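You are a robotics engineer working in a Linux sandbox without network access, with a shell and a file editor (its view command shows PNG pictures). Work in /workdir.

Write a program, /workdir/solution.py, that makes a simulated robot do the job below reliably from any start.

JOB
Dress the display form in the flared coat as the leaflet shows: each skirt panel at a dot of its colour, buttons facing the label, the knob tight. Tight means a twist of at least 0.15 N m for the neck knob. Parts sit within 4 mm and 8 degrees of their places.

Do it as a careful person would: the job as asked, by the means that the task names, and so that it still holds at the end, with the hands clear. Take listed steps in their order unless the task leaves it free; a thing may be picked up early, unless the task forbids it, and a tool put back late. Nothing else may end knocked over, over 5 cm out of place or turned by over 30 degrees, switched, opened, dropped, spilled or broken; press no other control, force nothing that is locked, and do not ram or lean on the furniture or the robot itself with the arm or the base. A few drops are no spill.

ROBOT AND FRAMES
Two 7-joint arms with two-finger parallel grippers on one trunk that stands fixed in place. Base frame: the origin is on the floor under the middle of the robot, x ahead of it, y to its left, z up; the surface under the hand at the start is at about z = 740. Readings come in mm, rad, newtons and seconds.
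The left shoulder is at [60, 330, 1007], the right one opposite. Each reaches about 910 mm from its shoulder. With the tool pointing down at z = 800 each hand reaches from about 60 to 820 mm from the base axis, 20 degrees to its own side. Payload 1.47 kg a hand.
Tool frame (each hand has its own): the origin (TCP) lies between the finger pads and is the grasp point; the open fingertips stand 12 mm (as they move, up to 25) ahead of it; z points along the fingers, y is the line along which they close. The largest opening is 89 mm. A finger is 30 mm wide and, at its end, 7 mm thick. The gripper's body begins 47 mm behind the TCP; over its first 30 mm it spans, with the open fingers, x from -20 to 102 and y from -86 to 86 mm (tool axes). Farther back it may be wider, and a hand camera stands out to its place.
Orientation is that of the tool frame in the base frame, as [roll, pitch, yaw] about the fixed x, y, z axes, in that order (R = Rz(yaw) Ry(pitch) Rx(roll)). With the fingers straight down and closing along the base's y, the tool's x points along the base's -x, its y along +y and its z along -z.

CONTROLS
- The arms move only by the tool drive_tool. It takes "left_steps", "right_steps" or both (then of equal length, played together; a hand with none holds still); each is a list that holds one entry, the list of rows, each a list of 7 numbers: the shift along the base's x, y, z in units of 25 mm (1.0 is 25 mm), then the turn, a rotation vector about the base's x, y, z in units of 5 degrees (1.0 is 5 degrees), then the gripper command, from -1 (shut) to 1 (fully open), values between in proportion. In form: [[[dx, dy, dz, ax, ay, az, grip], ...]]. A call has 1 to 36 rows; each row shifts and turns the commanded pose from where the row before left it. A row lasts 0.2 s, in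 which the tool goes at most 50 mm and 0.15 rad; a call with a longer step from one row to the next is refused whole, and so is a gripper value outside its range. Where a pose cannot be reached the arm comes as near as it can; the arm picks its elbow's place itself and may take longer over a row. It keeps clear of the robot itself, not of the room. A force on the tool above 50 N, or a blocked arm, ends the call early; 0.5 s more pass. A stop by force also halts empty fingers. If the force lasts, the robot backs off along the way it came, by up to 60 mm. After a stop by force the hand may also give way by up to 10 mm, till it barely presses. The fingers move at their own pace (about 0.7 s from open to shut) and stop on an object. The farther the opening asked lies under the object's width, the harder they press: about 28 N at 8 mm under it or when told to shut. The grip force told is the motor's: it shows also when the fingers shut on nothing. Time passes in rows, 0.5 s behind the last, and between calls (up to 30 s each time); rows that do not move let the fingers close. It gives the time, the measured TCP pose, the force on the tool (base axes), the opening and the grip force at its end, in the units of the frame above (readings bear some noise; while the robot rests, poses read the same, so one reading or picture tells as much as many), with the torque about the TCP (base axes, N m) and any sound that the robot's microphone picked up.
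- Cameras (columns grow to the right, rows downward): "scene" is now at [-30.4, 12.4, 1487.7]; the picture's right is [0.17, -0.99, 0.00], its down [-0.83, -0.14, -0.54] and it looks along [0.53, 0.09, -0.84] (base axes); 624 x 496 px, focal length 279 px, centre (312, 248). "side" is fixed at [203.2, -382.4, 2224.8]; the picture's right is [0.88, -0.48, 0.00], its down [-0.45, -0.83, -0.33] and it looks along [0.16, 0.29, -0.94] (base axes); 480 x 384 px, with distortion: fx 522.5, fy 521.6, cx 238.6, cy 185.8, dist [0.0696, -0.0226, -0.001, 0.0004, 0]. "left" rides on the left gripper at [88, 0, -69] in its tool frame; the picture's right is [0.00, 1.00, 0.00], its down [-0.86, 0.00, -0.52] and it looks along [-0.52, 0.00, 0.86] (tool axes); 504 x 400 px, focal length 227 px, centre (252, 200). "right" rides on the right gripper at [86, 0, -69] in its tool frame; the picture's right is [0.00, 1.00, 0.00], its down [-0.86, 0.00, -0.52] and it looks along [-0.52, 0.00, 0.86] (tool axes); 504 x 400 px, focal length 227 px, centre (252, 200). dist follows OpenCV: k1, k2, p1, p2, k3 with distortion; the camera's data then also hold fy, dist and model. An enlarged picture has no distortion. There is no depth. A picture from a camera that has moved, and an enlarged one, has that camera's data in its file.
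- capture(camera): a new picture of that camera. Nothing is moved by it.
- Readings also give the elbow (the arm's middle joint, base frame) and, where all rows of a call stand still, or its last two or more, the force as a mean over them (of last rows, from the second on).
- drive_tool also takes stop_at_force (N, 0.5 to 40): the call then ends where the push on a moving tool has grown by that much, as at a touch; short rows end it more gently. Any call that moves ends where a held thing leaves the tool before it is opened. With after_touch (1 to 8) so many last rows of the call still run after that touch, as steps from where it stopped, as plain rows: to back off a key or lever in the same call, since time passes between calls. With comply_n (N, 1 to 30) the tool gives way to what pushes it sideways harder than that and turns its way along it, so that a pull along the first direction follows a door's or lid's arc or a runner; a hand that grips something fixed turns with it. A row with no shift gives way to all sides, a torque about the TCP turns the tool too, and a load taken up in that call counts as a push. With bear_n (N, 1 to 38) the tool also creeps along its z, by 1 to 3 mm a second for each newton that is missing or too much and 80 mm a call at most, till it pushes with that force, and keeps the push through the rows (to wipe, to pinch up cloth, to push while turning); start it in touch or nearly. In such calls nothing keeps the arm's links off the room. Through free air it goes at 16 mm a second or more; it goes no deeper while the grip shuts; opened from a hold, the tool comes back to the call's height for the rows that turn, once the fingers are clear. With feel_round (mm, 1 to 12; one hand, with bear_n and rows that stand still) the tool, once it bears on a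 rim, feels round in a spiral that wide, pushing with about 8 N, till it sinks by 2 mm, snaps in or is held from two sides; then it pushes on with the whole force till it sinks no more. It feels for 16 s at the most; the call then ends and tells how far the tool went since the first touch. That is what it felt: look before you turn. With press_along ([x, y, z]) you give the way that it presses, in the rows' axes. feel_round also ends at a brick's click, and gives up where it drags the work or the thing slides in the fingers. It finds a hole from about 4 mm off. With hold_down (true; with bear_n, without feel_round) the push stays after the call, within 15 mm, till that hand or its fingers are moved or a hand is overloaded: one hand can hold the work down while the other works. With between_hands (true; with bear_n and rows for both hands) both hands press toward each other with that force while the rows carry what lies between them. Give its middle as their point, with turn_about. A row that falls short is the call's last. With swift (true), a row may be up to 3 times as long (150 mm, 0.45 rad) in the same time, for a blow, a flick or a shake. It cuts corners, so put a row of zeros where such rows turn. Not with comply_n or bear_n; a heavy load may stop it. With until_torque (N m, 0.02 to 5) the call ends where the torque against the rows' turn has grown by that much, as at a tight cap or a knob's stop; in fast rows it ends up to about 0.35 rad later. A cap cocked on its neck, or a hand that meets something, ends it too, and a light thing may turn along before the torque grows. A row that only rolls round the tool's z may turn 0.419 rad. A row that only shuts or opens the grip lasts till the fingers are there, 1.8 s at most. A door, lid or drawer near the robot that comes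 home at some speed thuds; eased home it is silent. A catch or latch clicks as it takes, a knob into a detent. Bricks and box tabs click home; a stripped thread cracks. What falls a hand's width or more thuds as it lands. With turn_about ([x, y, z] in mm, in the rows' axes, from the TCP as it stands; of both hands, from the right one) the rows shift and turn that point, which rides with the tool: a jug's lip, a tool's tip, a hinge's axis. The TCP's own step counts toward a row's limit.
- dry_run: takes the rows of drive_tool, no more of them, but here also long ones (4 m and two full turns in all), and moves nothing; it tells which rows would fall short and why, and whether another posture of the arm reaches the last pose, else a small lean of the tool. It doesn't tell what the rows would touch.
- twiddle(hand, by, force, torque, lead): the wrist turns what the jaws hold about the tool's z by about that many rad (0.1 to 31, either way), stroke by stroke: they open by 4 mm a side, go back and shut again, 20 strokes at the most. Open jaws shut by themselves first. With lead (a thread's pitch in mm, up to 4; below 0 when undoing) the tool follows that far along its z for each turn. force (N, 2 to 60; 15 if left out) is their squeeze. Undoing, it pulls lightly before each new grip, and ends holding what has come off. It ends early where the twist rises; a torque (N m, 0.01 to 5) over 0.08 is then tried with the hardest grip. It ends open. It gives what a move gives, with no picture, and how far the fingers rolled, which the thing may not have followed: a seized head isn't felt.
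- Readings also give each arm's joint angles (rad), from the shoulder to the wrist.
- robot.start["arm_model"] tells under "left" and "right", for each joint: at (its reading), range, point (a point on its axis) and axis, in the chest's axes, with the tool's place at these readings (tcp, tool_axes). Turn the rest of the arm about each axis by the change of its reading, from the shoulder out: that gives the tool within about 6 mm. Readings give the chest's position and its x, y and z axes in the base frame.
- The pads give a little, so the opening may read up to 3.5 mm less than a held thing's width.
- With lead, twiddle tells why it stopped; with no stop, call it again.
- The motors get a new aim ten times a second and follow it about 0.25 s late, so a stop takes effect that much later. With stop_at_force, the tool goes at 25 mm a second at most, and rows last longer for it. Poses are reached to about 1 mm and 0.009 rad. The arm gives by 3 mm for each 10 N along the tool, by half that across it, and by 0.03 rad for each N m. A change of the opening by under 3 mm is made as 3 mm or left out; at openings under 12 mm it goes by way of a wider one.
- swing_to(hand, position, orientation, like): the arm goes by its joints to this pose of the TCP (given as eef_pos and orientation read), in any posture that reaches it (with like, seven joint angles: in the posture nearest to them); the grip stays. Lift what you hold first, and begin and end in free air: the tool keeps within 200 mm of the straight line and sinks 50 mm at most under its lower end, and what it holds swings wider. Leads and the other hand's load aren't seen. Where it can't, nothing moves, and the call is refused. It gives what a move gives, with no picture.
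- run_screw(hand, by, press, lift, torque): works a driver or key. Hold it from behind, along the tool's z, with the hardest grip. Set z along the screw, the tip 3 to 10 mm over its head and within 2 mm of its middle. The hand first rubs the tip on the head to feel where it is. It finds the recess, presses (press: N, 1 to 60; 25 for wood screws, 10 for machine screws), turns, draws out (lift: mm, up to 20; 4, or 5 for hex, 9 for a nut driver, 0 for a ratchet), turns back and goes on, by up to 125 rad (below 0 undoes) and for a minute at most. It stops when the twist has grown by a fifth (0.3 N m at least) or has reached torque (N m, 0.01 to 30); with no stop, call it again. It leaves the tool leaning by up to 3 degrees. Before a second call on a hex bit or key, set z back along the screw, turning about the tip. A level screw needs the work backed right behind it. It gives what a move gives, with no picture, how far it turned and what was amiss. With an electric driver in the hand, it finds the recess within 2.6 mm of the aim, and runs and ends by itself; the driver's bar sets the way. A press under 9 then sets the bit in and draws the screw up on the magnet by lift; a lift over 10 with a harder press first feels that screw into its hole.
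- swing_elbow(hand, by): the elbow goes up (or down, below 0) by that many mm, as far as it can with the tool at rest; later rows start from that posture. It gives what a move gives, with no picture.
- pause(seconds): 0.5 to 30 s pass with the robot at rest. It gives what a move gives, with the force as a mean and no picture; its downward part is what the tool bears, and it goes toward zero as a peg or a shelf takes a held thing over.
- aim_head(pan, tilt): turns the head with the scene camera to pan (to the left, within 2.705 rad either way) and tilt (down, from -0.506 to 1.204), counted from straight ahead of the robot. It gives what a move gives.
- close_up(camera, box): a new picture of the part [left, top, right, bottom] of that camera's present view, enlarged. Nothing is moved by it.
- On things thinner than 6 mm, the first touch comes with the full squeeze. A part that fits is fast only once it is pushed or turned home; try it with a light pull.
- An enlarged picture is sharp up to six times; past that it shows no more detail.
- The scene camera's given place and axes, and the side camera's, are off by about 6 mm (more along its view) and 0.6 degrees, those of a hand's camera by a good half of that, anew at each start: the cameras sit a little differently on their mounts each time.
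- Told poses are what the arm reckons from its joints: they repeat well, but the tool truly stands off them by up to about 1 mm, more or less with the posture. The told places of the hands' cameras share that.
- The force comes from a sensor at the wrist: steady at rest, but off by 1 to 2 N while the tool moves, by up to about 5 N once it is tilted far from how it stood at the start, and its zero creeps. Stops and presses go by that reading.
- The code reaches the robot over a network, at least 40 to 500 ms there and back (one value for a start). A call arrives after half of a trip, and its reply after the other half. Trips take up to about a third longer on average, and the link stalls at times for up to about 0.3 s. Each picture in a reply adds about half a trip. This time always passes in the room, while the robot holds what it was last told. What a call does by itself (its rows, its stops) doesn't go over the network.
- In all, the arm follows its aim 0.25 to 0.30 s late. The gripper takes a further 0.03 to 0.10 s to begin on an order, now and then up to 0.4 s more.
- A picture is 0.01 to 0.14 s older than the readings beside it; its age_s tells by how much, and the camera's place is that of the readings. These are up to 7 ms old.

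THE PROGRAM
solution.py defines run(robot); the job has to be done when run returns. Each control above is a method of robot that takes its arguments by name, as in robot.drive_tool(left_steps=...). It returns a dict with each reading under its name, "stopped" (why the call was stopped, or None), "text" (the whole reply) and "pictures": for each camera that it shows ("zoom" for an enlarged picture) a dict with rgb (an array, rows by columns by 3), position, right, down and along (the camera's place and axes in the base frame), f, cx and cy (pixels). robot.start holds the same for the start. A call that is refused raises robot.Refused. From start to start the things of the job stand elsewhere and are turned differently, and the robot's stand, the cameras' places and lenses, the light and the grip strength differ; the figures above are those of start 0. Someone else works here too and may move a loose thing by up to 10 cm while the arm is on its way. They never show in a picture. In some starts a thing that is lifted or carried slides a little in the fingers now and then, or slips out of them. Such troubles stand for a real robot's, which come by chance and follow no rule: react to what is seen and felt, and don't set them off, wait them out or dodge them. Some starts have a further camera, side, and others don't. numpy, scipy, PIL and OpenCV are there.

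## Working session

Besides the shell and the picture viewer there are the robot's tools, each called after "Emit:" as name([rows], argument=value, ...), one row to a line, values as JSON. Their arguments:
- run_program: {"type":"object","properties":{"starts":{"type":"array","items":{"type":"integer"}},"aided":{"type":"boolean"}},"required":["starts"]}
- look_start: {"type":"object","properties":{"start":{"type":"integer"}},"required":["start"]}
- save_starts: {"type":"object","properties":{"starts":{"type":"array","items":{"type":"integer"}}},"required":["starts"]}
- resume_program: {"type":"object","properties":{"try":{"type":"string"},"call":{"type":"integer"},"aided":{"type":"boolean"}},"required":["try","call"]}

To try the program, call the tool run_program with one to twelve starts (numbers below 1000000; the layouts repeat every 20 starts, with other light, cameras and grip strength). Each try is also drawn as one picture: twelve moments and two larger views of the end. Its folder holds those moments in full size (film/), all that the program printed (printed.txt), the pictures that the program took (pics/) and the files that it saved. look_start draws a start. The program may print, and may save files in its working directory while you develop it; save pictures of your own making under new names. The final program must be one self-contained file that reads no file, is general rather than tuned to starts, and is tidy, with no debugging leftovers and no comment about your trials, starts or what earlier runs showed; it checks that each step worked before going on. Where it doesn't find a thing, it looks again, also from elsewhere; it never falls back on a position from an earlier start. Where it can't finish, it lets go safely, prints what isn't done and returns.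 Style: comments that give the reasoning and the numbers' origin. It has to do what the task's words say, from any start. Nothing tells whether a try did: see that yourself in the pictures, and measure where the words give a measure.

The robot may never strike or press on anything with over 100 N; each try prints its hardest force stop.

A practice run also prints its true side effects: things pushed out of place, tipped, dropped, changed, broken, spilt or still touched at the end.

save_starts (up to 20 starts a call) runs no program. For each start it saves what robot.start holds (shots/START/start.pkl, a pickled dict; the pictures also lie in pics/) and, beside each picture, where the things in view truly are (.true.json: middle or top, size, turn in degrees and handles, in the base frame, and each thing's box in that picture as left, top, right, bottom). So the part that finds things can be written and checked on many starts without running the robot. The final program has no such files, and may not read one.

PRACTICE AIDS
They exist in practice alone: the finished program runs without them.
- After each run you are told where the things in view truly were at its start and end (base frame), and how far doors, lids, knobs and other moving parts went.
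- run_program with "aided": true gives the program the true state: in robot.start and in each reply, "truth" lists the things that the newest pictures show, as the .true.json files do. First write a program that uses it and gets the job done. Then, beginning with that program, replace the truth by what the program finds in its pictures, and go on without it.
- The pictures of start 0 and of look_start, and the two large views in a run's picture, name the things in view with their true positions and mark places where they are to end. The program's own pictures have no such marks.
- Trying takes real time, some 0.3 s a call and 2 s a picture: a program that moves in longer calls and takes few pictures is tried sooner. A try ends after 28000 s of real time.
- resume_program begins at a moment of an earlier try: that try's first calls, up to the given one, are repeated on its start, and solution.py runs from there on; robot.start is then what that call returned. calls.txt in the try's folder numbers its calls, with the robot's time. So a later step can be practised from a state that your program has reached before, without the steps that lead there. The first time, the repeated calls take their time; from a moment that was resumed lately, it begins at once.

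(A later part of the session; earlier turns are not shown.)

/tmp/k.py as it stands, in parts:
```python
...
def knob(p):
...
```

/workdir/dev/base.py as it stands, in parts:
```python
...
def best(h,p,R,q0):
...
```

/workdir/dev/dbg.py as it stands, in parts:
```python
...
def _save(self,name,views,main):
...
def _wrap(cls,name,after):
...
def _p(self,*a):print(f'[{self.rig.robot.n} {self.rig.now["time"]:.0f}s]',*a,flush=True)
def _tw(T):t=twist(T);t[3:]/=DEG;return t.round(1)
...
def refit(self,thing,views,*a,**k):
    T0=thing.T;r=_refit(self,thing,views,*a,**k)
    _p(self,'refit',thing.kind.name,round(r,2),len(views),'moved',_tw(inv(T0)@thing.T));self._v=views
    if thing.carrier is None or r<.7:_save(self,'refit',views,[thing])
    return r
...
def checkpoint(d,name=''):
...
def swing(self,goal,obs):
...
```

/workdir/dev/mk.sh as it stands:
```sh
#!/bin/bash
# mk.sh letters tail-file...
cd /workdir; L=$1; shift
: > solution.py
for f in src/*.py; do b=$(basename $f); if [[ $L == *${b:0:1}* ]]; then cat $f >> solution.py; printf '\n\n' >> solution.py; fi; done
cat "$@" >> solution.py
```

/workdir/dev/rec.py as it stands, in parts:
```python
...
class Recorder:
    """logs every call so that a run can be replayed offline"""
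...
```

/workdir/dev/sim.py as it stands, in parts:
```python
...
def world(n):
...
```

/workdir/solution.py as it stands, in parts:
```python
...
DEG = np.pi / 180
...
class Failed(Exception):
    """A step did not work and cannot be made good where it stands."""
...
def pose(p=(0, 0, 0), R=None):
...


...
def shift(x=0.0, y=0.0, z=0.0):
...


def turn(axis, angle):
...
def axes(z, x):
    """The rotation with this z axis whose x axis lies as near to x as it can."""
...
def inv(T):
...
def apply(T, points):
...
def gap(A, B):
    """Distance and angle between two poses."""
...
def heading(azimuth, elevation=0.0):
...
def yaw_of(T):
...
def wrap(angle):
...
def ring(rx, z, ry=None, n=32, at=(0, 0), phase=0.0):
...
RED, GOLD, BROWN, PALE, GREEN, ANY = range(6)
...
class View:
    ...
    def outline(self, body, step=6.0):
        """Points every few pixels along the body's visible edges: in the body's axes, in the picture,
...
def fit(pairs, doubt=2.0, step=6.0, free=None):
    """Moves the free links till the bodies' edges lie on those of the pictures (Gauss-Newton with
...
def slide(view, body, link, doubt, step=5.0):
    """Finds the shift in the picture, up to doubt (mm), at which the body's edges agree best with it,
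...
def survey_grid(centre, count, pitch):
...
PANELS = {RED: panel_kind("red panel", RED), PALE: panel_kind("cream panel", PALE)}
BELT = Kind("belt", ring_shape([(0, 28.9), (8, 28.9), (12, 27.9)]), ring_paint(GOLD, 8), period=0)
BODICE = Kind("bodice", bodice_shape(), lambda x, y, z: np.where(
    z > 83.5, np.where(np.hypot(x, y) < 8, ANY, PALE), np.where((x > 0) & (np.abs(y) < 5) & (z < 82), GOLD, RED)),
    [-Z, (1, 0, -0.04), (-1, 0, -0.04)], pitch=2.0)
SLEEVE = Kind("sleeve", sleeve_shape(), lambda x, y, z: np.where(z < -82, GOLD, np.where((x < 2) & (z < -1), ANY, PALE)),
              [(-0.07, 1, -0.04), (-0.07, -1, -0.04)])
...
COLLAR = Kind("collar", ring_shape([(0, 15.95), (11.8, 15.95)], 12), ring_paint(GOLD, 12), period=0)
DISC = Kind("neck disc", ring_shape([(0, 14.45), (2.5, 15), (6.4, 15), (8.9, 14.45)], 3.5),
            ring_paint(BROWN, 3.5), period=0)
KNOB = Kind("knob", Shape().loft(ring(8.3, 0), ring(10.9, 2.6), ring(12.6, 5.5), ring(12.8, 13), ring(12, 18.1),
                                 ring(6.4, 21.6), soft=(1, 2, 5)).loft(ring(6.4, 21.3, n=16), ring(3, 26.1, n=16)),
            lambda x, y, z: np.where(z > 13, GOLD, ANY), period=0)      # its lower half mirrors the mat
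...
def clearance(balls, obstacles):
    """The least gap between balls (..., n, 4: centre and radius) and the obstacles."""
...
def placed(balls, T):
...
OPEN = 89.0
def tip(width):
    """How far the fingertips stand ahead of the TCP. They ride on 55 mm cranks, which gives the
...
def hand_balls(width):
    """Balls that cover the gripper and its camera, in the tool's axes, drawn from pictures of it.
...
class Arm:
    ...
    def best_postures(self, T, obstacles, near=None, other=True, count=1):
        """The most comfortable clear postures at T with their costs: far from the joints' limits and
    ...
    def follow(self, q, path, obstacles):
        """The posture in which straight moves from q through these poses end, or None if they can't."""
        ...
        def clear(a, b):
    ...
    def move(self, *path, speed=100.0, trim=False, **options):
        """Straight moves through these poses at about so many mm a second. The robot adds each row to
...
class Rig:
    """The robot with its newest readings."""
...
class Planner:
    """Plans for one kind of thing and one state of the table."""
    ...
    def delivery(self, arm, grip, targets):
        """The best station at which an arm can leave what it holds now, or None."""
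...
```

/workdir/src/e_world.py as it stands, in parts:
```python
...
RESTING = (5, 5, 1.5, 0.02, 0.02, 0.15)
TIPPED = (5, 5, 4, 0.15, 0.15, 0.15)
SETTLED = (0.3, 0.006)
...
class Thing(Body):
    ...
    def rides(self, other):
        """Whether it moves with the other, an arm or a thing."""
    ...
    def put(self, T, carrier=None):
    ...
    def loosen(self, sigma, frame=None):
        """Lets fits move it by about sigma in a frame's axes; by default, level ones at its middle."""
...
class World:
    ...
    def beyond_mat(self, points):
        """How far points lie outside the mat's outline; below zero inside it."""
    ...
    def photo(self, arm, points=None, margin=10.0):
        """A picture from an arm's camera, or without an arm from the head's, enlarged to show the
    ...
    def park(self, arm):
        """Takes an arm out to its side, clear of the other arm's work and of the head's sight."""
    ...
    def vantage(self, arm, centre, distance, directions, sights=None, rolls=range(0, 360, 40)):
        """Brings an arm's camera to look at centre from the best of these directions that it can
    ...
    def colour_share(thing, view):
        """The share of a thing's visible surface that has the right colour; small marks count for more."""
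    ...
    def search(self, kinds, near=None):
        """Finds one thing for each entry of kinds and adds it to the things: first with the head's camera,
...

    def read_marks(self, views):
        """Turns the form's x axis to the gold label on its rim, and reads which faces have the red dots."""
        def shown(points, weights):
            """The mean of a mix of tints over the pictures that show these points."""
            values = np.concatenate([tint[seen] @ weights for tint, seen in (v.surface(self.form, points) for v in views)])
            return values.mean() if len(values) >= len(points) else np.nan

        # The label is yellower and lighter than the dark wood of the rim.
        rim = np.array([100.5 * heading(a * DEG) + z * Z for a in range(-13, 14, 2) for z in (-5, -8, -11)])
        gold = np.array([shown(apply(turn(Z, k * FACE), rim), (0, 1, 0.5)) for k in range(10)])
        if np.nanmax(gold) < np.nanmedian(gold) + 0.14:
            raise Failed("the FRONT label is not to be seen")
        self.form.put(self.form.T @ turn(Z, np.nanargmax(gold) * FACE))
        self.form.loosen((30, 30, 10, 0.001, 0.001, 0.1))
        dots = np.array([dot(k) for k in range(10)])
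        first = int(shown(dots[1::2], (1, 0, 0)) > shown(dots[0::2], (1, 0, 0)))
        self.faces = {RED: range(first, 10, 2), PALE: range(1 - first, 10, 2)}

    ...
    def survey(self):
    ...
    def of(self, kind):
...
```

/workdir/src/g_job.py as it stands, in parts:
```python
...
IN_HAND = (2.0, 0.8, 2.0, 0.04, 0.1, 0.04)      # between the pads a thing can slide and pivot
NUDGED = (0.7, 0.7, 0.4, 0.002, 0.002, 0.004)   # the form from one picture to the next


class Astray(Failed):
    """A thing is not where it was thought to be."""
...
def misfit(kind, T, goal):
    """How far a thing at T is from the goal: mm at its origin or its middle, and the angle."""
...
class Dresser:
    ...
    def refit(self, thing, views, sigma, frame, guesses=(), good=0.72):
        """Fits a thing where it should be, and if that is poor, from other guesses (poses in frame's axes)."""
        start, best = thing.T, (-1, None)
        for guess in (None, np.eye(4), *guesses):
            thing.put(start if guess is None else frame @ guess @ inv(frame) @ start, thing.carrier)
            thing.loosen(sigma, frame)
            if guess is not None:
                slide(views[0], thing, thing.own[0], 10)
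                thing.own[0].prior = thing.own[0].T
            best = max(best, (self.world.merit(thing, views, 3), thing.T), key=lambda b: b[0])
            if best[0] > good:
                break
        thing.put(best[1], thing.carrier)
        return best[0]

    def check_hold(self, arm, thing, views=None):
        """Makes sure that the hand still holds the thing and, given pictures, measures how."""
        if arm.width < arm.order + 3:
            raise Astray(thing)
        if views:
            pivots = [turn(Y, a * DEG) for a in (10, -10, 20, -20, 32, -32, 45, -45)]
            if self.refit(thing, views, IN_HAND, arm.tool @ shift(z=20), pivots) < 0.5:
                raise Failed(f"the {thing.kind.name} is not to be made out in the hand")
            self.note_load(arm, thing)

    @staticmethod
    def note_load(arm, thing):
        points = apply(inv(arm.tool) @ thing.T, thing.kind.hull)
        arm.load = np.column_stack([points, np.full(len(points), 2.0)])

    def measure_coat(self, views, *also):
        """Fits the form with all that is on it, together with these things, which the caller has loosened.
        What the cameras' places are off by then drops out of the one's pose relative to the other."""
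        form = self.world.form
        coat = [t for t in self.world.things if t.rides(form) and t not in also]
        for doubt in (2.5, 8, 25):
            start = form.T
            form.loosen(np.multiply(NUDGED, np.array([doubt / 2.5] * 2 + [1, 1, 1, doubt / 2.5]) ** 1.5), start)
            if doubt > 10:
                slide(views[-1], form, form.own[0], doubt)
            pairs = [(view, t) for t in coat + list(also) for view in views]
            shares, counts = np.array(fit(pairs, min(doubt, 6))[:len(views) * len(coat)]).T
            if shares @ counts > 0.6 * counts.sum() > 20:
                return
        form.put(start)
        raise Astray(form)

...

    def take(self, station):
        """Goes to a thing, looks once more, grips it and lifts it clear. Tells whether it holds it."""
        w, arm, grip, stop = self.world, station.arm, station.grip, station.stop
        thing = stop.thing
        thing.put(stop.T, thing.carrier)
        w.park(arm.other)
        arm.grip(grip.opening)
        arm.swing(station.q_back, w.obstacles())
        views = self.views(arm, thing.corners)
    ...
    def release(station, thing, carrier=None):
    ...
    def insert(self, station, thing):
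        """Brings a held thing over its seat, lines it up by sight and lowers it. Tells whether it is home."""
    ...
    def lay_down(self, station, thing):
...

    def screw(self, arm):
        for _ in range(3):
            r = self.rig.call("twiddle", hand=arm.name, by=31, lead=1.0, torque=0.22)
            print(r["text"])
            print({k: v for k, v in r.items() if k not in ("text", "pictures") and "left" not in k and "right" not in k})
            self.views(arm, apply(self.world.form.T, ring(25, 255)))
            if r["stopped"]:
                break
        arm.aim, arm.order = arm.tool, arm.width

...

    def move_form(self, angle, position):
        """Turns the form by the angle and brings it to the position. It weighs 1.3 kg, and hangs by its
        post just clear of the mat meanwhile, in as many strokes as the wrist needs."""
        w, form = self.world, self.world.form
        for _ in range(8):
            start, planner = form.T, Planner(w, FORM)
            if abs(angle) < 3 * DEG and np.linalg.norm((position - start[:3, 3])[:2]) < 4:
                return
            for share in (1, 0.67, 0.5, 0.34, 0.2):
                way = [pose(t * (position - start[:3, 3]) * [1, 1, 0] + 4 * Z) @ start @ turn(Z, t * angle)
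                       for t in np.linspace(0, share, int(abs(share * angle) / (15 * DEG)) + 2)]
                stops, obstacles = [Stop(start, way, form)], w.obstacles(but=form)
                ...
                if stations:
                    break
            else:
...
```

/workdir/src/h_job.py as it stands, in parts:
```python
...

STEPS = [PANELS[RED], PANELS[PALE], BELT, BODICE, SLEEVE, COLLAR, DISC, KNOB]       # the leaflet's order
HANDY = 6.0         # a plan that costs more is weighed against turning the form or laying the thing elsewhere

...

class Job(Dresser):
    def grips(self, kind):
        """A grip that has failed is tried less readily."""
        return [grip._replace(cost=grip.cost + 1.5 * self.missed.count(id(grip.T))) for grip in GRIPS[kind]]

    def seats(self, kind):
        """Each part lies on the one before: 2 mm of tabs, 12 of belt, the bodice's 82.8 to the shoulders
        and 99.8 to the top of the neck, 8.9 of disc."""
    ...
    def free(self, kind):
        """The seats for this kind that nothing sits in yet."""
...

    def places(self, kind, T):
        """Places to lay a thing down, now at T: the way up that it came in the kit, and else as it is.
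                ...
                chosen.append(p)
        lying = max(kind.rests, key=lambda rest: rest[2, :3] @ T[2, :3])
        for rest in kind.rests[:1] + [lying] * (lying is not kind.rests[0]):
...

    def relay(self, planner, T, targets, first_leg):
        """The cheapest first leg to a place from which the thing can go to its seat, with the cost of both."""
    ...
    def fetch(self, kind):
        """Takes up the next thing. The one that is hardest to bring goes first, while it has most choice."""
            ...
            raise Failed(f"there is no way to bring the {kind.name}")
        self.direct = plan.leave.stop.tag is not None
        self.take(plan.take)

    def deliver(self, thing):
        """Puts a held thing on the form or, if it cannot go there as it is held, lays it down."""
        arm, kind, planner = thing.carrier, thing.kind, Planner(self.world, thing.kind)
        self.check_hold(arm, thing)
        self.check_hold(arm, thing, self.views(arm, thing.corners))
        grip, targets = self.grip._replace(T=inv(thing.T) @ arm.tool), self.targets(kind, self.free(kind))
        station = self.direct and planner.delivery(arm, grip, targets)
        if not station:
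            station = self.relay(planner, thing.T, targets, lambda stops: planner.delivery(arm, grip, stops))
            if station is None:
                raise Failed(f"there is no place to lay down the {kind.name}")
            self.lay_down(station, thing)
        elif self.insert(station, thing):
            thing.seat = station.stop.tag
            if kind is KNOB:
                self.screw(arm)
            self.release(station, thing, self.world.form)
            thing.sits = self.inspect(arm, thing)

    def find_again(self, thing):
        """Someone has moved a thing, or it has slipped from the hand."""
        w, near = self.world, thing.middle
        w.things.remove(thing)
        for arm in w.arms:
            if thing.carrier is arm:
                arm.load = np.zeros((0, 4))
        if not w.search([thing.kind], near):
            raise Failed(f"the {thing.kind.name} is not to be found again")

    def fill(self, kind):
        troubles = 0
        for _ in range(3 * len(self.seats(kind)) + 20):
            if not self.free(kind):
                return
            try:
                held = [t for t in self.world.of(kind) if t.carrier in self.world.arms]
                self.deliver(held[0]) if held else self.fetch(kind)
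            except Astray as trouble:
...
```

View /workdir/runs/022_start0/o0284_inspect.jpg

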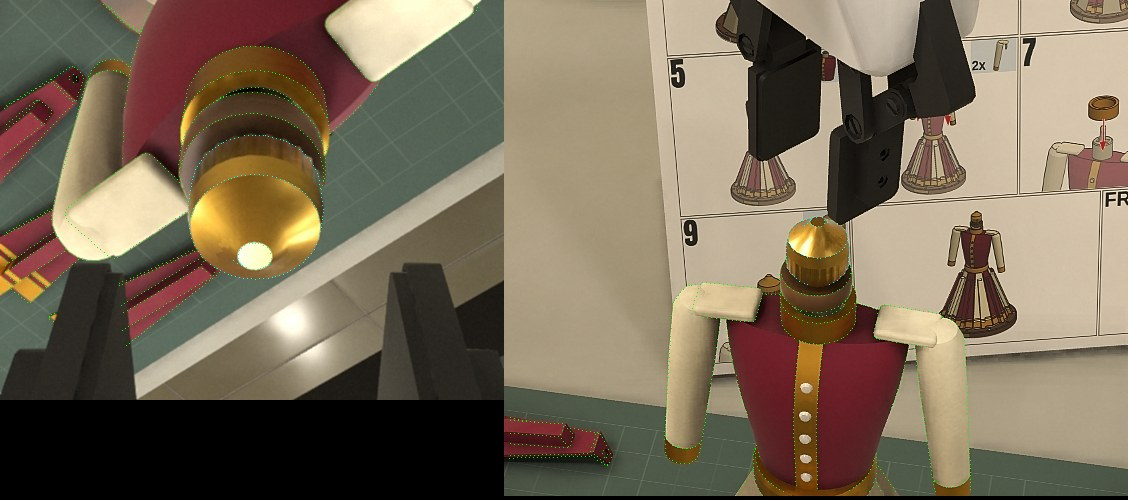

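```bash
cd /workdir && python - <<'EOF'
def sub(p,a,b,n=1):
    s=open(p).read();assert s.count(a)>=1,(p,a);open(p,'w').write(s.replace(a,b) if n==0 else s.replace(a,b,n))
g='src/g_job.py'
sub(g,'''NUDGED = (0.7, 0.7, 0.4, 0.002, 0.002, 0.004)   # the form from one picture to the next
''','''NUDGED = (0.7, 0.7, 0.4, 0.002, 0.002, 0.004)   # the form from one picture to the next
PITCH = 1.0         # of the stud's thread
TIGHT = 0.24        # N m: the 0.15 asked for, with room for the sensor's error; the form's weight holds more
''')
sub(g,'''        thing.put(best[1], thing.carrier)
        return best[0]
''','''        thing.put(best[1], thing.carrier)
        if thing.kind is BODICE:        # only the colour of the placket tells its front from its back
            front = sum(self.world.colour_share(thing, view) for view in views)
            thing.put(best[1] @ turn(Z, np.pi), thing.carrier)
            if sum(self.world.colour_share(thing, view) for view in views) < front + 0.08:
                thing.put(best[1], thing.carrier)
        return best[0]
''')
sub(g,'''        for doubt in (2.5, 8, 25):
            start = form.T
            form.loosen(np.multiply(NUDGED, np.array([doubt / 2.5] * 2 + [1, 1, 1, doubt / 2.5]) ** 1.5), start)
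''','''        start = form.T
        for doubt in (2.5, 8, 25):
            form.loosen(np.multiply(NUDGED, np.array([doubt / 2.5] * 2 + [1, 1, 1, doubt / 2.5]) ** 1.5), form.T)
''')
s=open(g).read()
a=s.index('    def take(self, station):');b=s.index('    @staticmethod\n    def release')
s=s[:a]+'''    def reach(self, station):
        """Goes to a thing, looks once more, and brings the open fingers round it. Tells whether they are."""
        w, arm, grip, stop = self.world, station.arm, station.grip, station.stop
        thing = stop.thing
        thing.put(stop.T, thing.carrier)
        w.park(arm.other)
        arm.grip(grip.opening)
        arm.swing(station.q_back, w.obstacles())
        views = self.views(arm, thing.corners)
        level = thing.seat is None and w.beyond_mat(thing.middle) < -thing.kind.radius
        if thing is w.form:
            self.measure_coat(views)
        elif self.refit(thing, views, RESTING if level else TIPPED, pose(thing.middle)) < 0.6:
            raise Astray(thing)
        if max(misfit(thing.kind, thing.T, stop.T) / np.array([4, 4 * DEG])) > 1:
            return False
        if thing.kind.period == 0:
            thing.put(pose(thing.T[:3, 3], axes(thing.T[:3, 2], stop.T[:3, 0])), thing.carrier)
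        tool = thing.T @ grip.T
        if arm.move(tool @ shift(z=-15), stop_at_force=6) and not arm.move(tool, speed=10, stop_at_force=3):
            arm.move(arm.tool @ shift(z=-0.7))
        if gap(arm.tool, tool)[0] < 3:
            return True
        self.missed.append(id(grip.T))
        arm.move(tool @ station.back)
        return False

    def take(self, station):
        """Grips a thing and lifts it clear. Tells whether it holds it."""
        arm, grip, stop, thing = station.arm, station.grip, station.stop, station.stop.thing
        if not self.reach(station):
            return False
        if not -4 < arm.grip(grip.width - 9) - grip.width < 2:
            self.missed.append(id(grip.T))
            self.release(station, thing, thing.carrier)
            return False
        lift = [T @ inv(stop.T) @ arm.tool for T in stop.way]
        thing.put(arm.tool @ inv(grip.T), arm)
        self.grip, thing.seat = grip, None
        self.note_load(arm, thing)
        arm.move(lift[0], speed=25, stop_at_force=20)
        self.check_hold(arm, thing)
        if lift[1:]:
            arm.move(*lift[1:], speed=70)
        return True

'''+s[b:]
a=s.index('    def screw(self, arm):');b=s.index('    def move_form')
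s=s[:a]+'''    def screw(self, station, knob):
        """Turns the knob, which is between the fingers, down the stud. It is tight once the wrist has
        felt the twist rise with the knob on the disc; higher up, that means that it has caught askew."""
        arm, form, tight = station.arm, self.world.form, False
        knob.put(knob.T, form)
        for _ in range(8):
            start = arm.tool[2, 3]
            stopped = self.rig.call("twiddle", hand=arm.name, by=31, lead=PITCH, torque=TIGHT)["stopped"]
            arm.aim, arm.order, arm.load = arm.tool, arm.width, np.zeros((0, 4))
            knob.put(shift(z=arm.tool[2, 3] - start) @ knob.T, form)
            self.inspect(arm, knob)
            height = (inv(form.T @ knob.seat.T) @ knob.T)[2, 3]
            if stopped and "twist" in stopped:
                tight = height < 2
                if tight:
                    break
                self.rig.call("twiddle", hand=arm.name, by=-2 * np.pi, lead=-PITCH, force=40)
                arm.aim, arm.order = arm.tool, arm.width
                arm.grip(station.grip.opening)
            centred = pose(apply(knob.T, (0, 0, station.grip.T[2, 3])), axes(-Z, arm.tool[:3, 0]))
            arm.move(centred, speed=10, stop_at_force=5)
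        self.release(station, knob, form)
        knob.sits = self.inspect(arm, knob) and tight

    def off_seat(self, thing, views):
        """Measures a thing on the form. Gives the share that it uses of the 4 mm and 8 degrees allowed."""
        seat = thing.seat.base.T @ thing.seat.T
        if self.refit(thing, views, (1.5, 0.03), thing.T, [inv(thing.T) @ seat], good=1) < 0.5:
            raise Astray(thing)
        self.measure_coat(views, thing.loosen((1.0, 0.03), thing.T))
        thing.loosen(SETTLED, thing.T)
        return max(misfit(thing.kind, thing.T, thing.seat.base.T @ thing.seat.T) / np.array([4, 8 * DEG]))

    def inspect(self, arm, thing):
        return self.off_seat(thing, self.views(arm, thing.corners, 25)) < 0.75

    def review(self, kinds):
        """Looks at the coat from both sides and from the front, since the hand may have pushed one part
        while it set the next. A part that no picture shows well keeps its last measure."""
        w, views = self.world, []
        things = [t for t in w.things if t.kind in kinds and t.sits]
        corners = np.vstack([t.corners for t in things])
        for arm in w.arms:
            w.park(arm.other)
            directions = [heading(arm.side * a * DEG, e * DEG) for a in (90, 110, 135, 160) for e in (55, 40)]
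            if w.vantage(arm, corners.mean(0), 280, directions) is not None:
                views.append(w.photo(arm, corners, 20))
        w.park(w.arms[-1])
        views.append(w.photo(None, corners, 20))
        self.measure_coat(views)
        for thing in things:
            good = [view for view in views if len(view.outline(thing)[0]) > 30]
            thing.sits = not good or self.off_seat(thing, good) < 0.9

'''+s[b:]
open(g,'w').write(s)

h='src/h_job.py'
sub(h,'''class Job(Dresser):
''','''class Job(Dresser):
    def __init__(self, robot):
        super().__init__(robot)
        self.home = None        # where the form is to stand
        self.direct = True      # whether what is in the hand was taken up to go straight to its seat

''')
s=open(h).read()
a=s.index('    def places(self');b=s.index('        lying = max')
s=s[:a]+'''    def free_spots(self, kind):
        """Spots on the mat, clear of everything, the nearest to the arms first."""
        w, chosen = self.world, []
        x, y = w.mat_half - kind.radius - 15
        spots = [apply(w.mat, (u, v, 0)) for u in np.linspace(-x, x, 5) for v in np.linspace(-y, y, 11)]
        others = [t.distance for t in w.things if not any(map(t.rides, w.arms))]
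        spots = [p for p in spots if clearance(np.array([[*p + 20 * Z, kind.radius]]), others) > 20]
        for p in sorted(spots, key=lambda p: np.hypot(p[0] - 430, 0.5 * (abs(p[1]) - 120))):
            if len(chosen) < 4 and all(np.linalg.norm(p - c) > 110 for c in chosen):
                chosen.append(p)
        return chosen

    def places(self, kind, T):
        """Places to lay a thing down, now at T: the way up that it came in the kit, and else as it is."""
        chosen, stops = self.free_spots(kind), []
'''+s[b:]
a=s.index('        self.direct = plan.leave')
s=s[:a]+'''        self.direct = plan.leave.stop.tag is not None
        thing = plan.take.stop.thing
        if kind is not KNOB or thing.seat is None:
            self.take(plan.take)
        elif self.reach(plan.take):
            self.screw(plan.take, thing)

    def deliver(self, thing):
        """Puts a held thing on the form or, if it cannot go there as it is held, lays it down."""
        arm, kind, planner = thing.carrier, thing.kind, Planner(self.world, thing.kind)
        self.check_hold(arm, thing)
        self.check_hold(arm, thing, self.views(arm, thing.corners))
        grip, targets = self.grip._replace(T=inv(thing.T) @ arm.tool), self.targets(kind, self.free(kind))
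        station = self.direct and planner.delivery(arm, grip, targets)
        if not station:
            station = self.relay(planner, thing.T, targets, lambda stops: planner.delivery(arm, grip, stops))
            if station is None:
                raise Failed(f"there is no place to lay down the {kind.name}")
            self.lay_down(station, thing)
        elif self.insert(station, thing):
            thing.seat = station.stop.tag
            if kind is KNOB:
                self.screw(station, thing)
            else:
                self.release(station, thing, self.world.form)
                thing.sits = self.inspect(arm, thing)

    # --- when something has gone wrong

    def held(self):
        return next((t for t in self.world.things if t.carrier in self.world.arms), None)

    def back_off(self, arm):
        """Draws a hand that is close to something back along its fingers."""
        if arm.room(arm.q[None], self.world.obstacles())[0] < 15:
            arm.move(arm.tool @ shift(z=-50), speed=40, stop_at_force=10)

    def set_aside(self, thing):
        """Lowers what the hand holds onto a free spot till it touches, however it hangs, and lets go."""
        w, arm, kind = self.world, thing.carrier, thing.kind
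        obstacles, options = w.obstacles(), []
        for spot in self.free_spots(kind):
            for yaw in range(0, 360, 45):
                low = pose(spot + (tip(arm.width) + 2) * Z, axes(-Z, heading(yaw * DEG)))
                if clearance(placed(hand_balls(OPEN), shift(z=5) @ low), obstacles) > 0:
                    high = shift(z=2 * kind.radius + 15) @ low
                    options += [(cost, q, low) for q, cost in arm.best_postures(high, obstacles, arm.q)
                                if arm.follow(q, [low], obstacles) is not None]
        if not options:
            raise Failed(f"there is no room to put down the {kind.name}")
        _, q, low = min(options, key=lambda o: o[0])
        arm.swing(q, obstacles)
        arm.move(low, speed=15, stop_at_force=2.5)
        thing.put(thing.T)
        arm.load = np.zeros((0, 4))
        arm.grip(arm.width + 25)
        arm.move(shift(z=2 * kind.radius) @ arm.tool, speed=50)

    def find_again(self, thing):
        """Someone has moved a thing, or it has slipped from the hand."""
        w, near = self.world, thing.middle
        if thing is w.form:
            return w.find_form_again()
        w.things.remove(thing)
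        for arm in w.arms:
            if thing.carrier is arm:
                arm.load = np.zeros((0, 4))
                arm.grip(self.grip.opening)
            self.back_off(arm)
        if not w.search([thing.kind], near):
            w.things.append(thing)
            thing.put(thing.T)
            thing.sits = False
            raise Failed(f"the {thing.kind.name} is not to be found again")

    def persist(self, step, done, what):
        """Repeats a step till it is done, and makes good what goes wrong on the way."""
        troubles = 0
        for _ in range(40):
            if done():
                return
            try:
                step()
            except Astray as trouble:
                self.find_again(trouble.thing)
            except Failed as trouble:
                print(f"Trying again: {trouble}.")
                troubles += 1
                if troubles > 5:
                    raise
                for arm in self.world.arms:
                    self.back_off(arm)
                if troubles % 2 == 0 and (thing := self.held()):
                    self.set_aside(thing)
                    self.find_again(thing)
        raise Failed(f"{what} does not come right")

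    # --- the whole

    def fill(self, kind):
        self.persist(lambda: self.deliver(self.held()) if self.held() else self.fetch(kind),
                     lambda: not self.free(kind), f"the {kind.name}")

    def working_place(self):
        """The knob is turned with the fingers straight down, and so an arm reaches 640 mm from its shoulder.
        A form that stands farther off is brought nearer, if it can be, by less than 5 cm."""
        w, start = self.world, self.world.form.T
        rim = np.column_stack([ring(100, -8), np.zeros(32)])
        others = [t.distance for t in w.things if t is not w.form]

        def cost(step):
            reach = min(np.linalg.norm((start[:3, 3] + step - arm.shoulder)[:2]) for arm in w.arms)
            room, way = clearance(placed(rim, pose(step) @ start), others), np.linalg.norm(step)
            return (max(0, reach - 605) + 20 * max(0, reach - 636) + 0.5 * way + 20 * (way > 0)
                    + 5 * max(0, way - 45) + 5 * max(0, 25 - room) + 1000 * (room < 3))

        return pose(min((d * heading(a * DEG) for d in range(0, 90, 3) for a in range(100, 261, 5)), key=cost)) @ start

    def work(self):
        w = self.world
        w.survey()
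        self.home = self.working_place()
        for kinds in STAGES:
            if kinds[0] in (PANELS[RED], BELT):
                self.move_form(wrap(yaw_of(self.home) - yaw_of(w.form.T)), self.home[:3, 3])
            for _ in range(3):
                for kind in kinds:
                    self.fill(kind)
                try:
                    self.review(kinds)
                except Astray as trouble:
                    self.find_again(trouble.thing)
                if not any(map(self.free, kinds)):
                    break
            else:
                raise Failed("the parts do not stay in their places")

    def finish(self):
        """Puts down what is still held and takes the hands clear."""
        if thing := self.held():
            self.set_aside(thing)
        for arm in self.world.arms:
            self.back_off(arm)
            self.world.park(arm)


def run(robot):
    job = Job(robot)
    for part in (job.work, job.finish):
        try:
            part()
        except (Failed, robot.Refused) as trouble:
            print(f"Given up: {trouble}.")
    counts = {kind.name: count - sum(t.sits for t in job.world.of(kind)) for kind, count in KIT.items()}
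    left = ", ".join(f"{count} x {name}" for name, count in counts.items() if count)
    print(f"Not done: {left}." if left else "The form is dressed and the knob is tight.")
'''
s=s.replace('''STEPS = [PANELS[RED], PANELS[PALE], BELT, BODICE, SLEEVE, COLLAR, DISC, KNOB]       # the leaflet's order
''','''KIT = {PANELS[RED]: 5, PANELS[PALE]: 5, BELT: 1, BODICE: 1, SLEEVE: 2, COLLAR: 1, DISC: 1, KNOB: 1}
# The leaflet's order. The coat is looked over after each stage, while its parts can still be set right.
STAGES = [(PANELS[RED],), tuple(PANELS.values()), (BELT, BODICE, SLEEVE), (SLEEVE, COLLAR, DISC, KNOB)]
''')
open(h,'w').write(s)

e='src/e_world.py'
sub(e,'''    def read_marks(self''','''    def find_form_again(self):
        """The form has been pushed by up to 10 cm, with all that is on it."""
        for arm in self.arms:
            if not len(arm.load):
                self.park(arm)
        form, start = self.form, self.form.T
        view, tries = self.photo(None, form.corners, 130), []
        coat = [(view, t) for t in self.things if t.rides(form)]
        for step in survey_grid(np.zeros(3), 3, 36.0).reshape(-1, 3):
            form.put(pose(step) @ start)
            form.loosen((20, 20, 0.5, 0.002, 0.002, 0.1), form.T)
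            slide(view, form, form.own[0], 22)
            form.put(pose((*form.T[:2, 3], start[2, 3]), start[:3, :3]))
            form.loosen((10, 10, 0.5, 0.002, 0.002, 0.1), form.T)
            shares, counts = np.array(fit(coat, 4, free=form.own[:1])).T
            tries.append((shares @ counts / max(counts.sum(), 1), form.T))
        share, T = max(tries, key=lambda t: t[0])
        form.put(T if share > 0.55 else start)
        if share <= 0.55:
            raise Failed("the form is not to be found again")

    def read_marks(self''')
EOF
cat > dev/t10.py <<'EOF'
_run=run
def run(robot):_run(Recorder(robot))
EOF
sed -n 58,66p dev/dbg.py; grep -n "_wrap(Job,'deliver'" dev/dbg.py
cat >> dev/dbg.py <<'EOF'
def _off(self,r,thing,views):
    if getattr(self,'_rev',0):_p(self,'  review',thing.kind.name,round(r,2),_tw(inv(thing.seat.base.T@thing.seat.T)@thing.T),len(views))
_wrap(Dresser,'off_seat',_off)
_rv=Dresser.review
def review(self,kinds):
    self._rev=1
    try:_rv(self,kinds)
    finally:self._rev=0
    _save(self,'review',self._v,[]);checkpoint(self,'review')
Dresser.review=review
_call=Rig.call
def call(self,c,**k):
    r=_call(self,c,**k)
    if c=='twiddle':print(f'[{self.robot.n}] twiddle',k['by'],r['fingers rolled'],r['strokes'],r['stopped'],r[k['hand']+'_eef_pos'],flush=True)
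    return r
Rig.call=call
_wrap(Job,'set_aside',lambda self,r,t:_p(self,'SET ASIDE',t.kind.name))
EOF
sed -i "s/_p(self,'refit',thing.kind.name,round(r,2),len(views),'moved',_tw(inv(T0)@thing.T));self._v=views/self._v=views\n    if not getattr(self,'_rev',0) or r<.6:_p(self,'refit',thing.kind.name,round(r,2),len(views),'moved',_tw(inv(T0)@thing.T))/" dev/dbg.py
dev/mk.sh abcdefgh dev/rec.py dev/dbg.py dev/t10.py; python -m py_compile solution.py; python -m pyflakes solution.py 2>/dev/null | head
```

```text
        if t.kind is RACK:t.shape=RACK.bulk
    return d
_T0=_time.time()

def _ck(self,r,*a):
    if not any(len(a.load) for a in self.world.arms):checkpoint(self)
_wrap(Job,'deliver',_ck)
_wrap(Job,'move_form',lambda self,r,a,p:_p(self,'FORM turned',round(a/DEG),self.world.form.T[:3,3].round(1),round(yaw_of(self.world.form.T)/DEG,1)))
_wrap(Job,'lay_down',lambda self,r,st,t:_p(self,'LAID',t.kind.name,t.middle.round(0),t.carrier))
64:_wrap(Job,'deliver',_ck)
```

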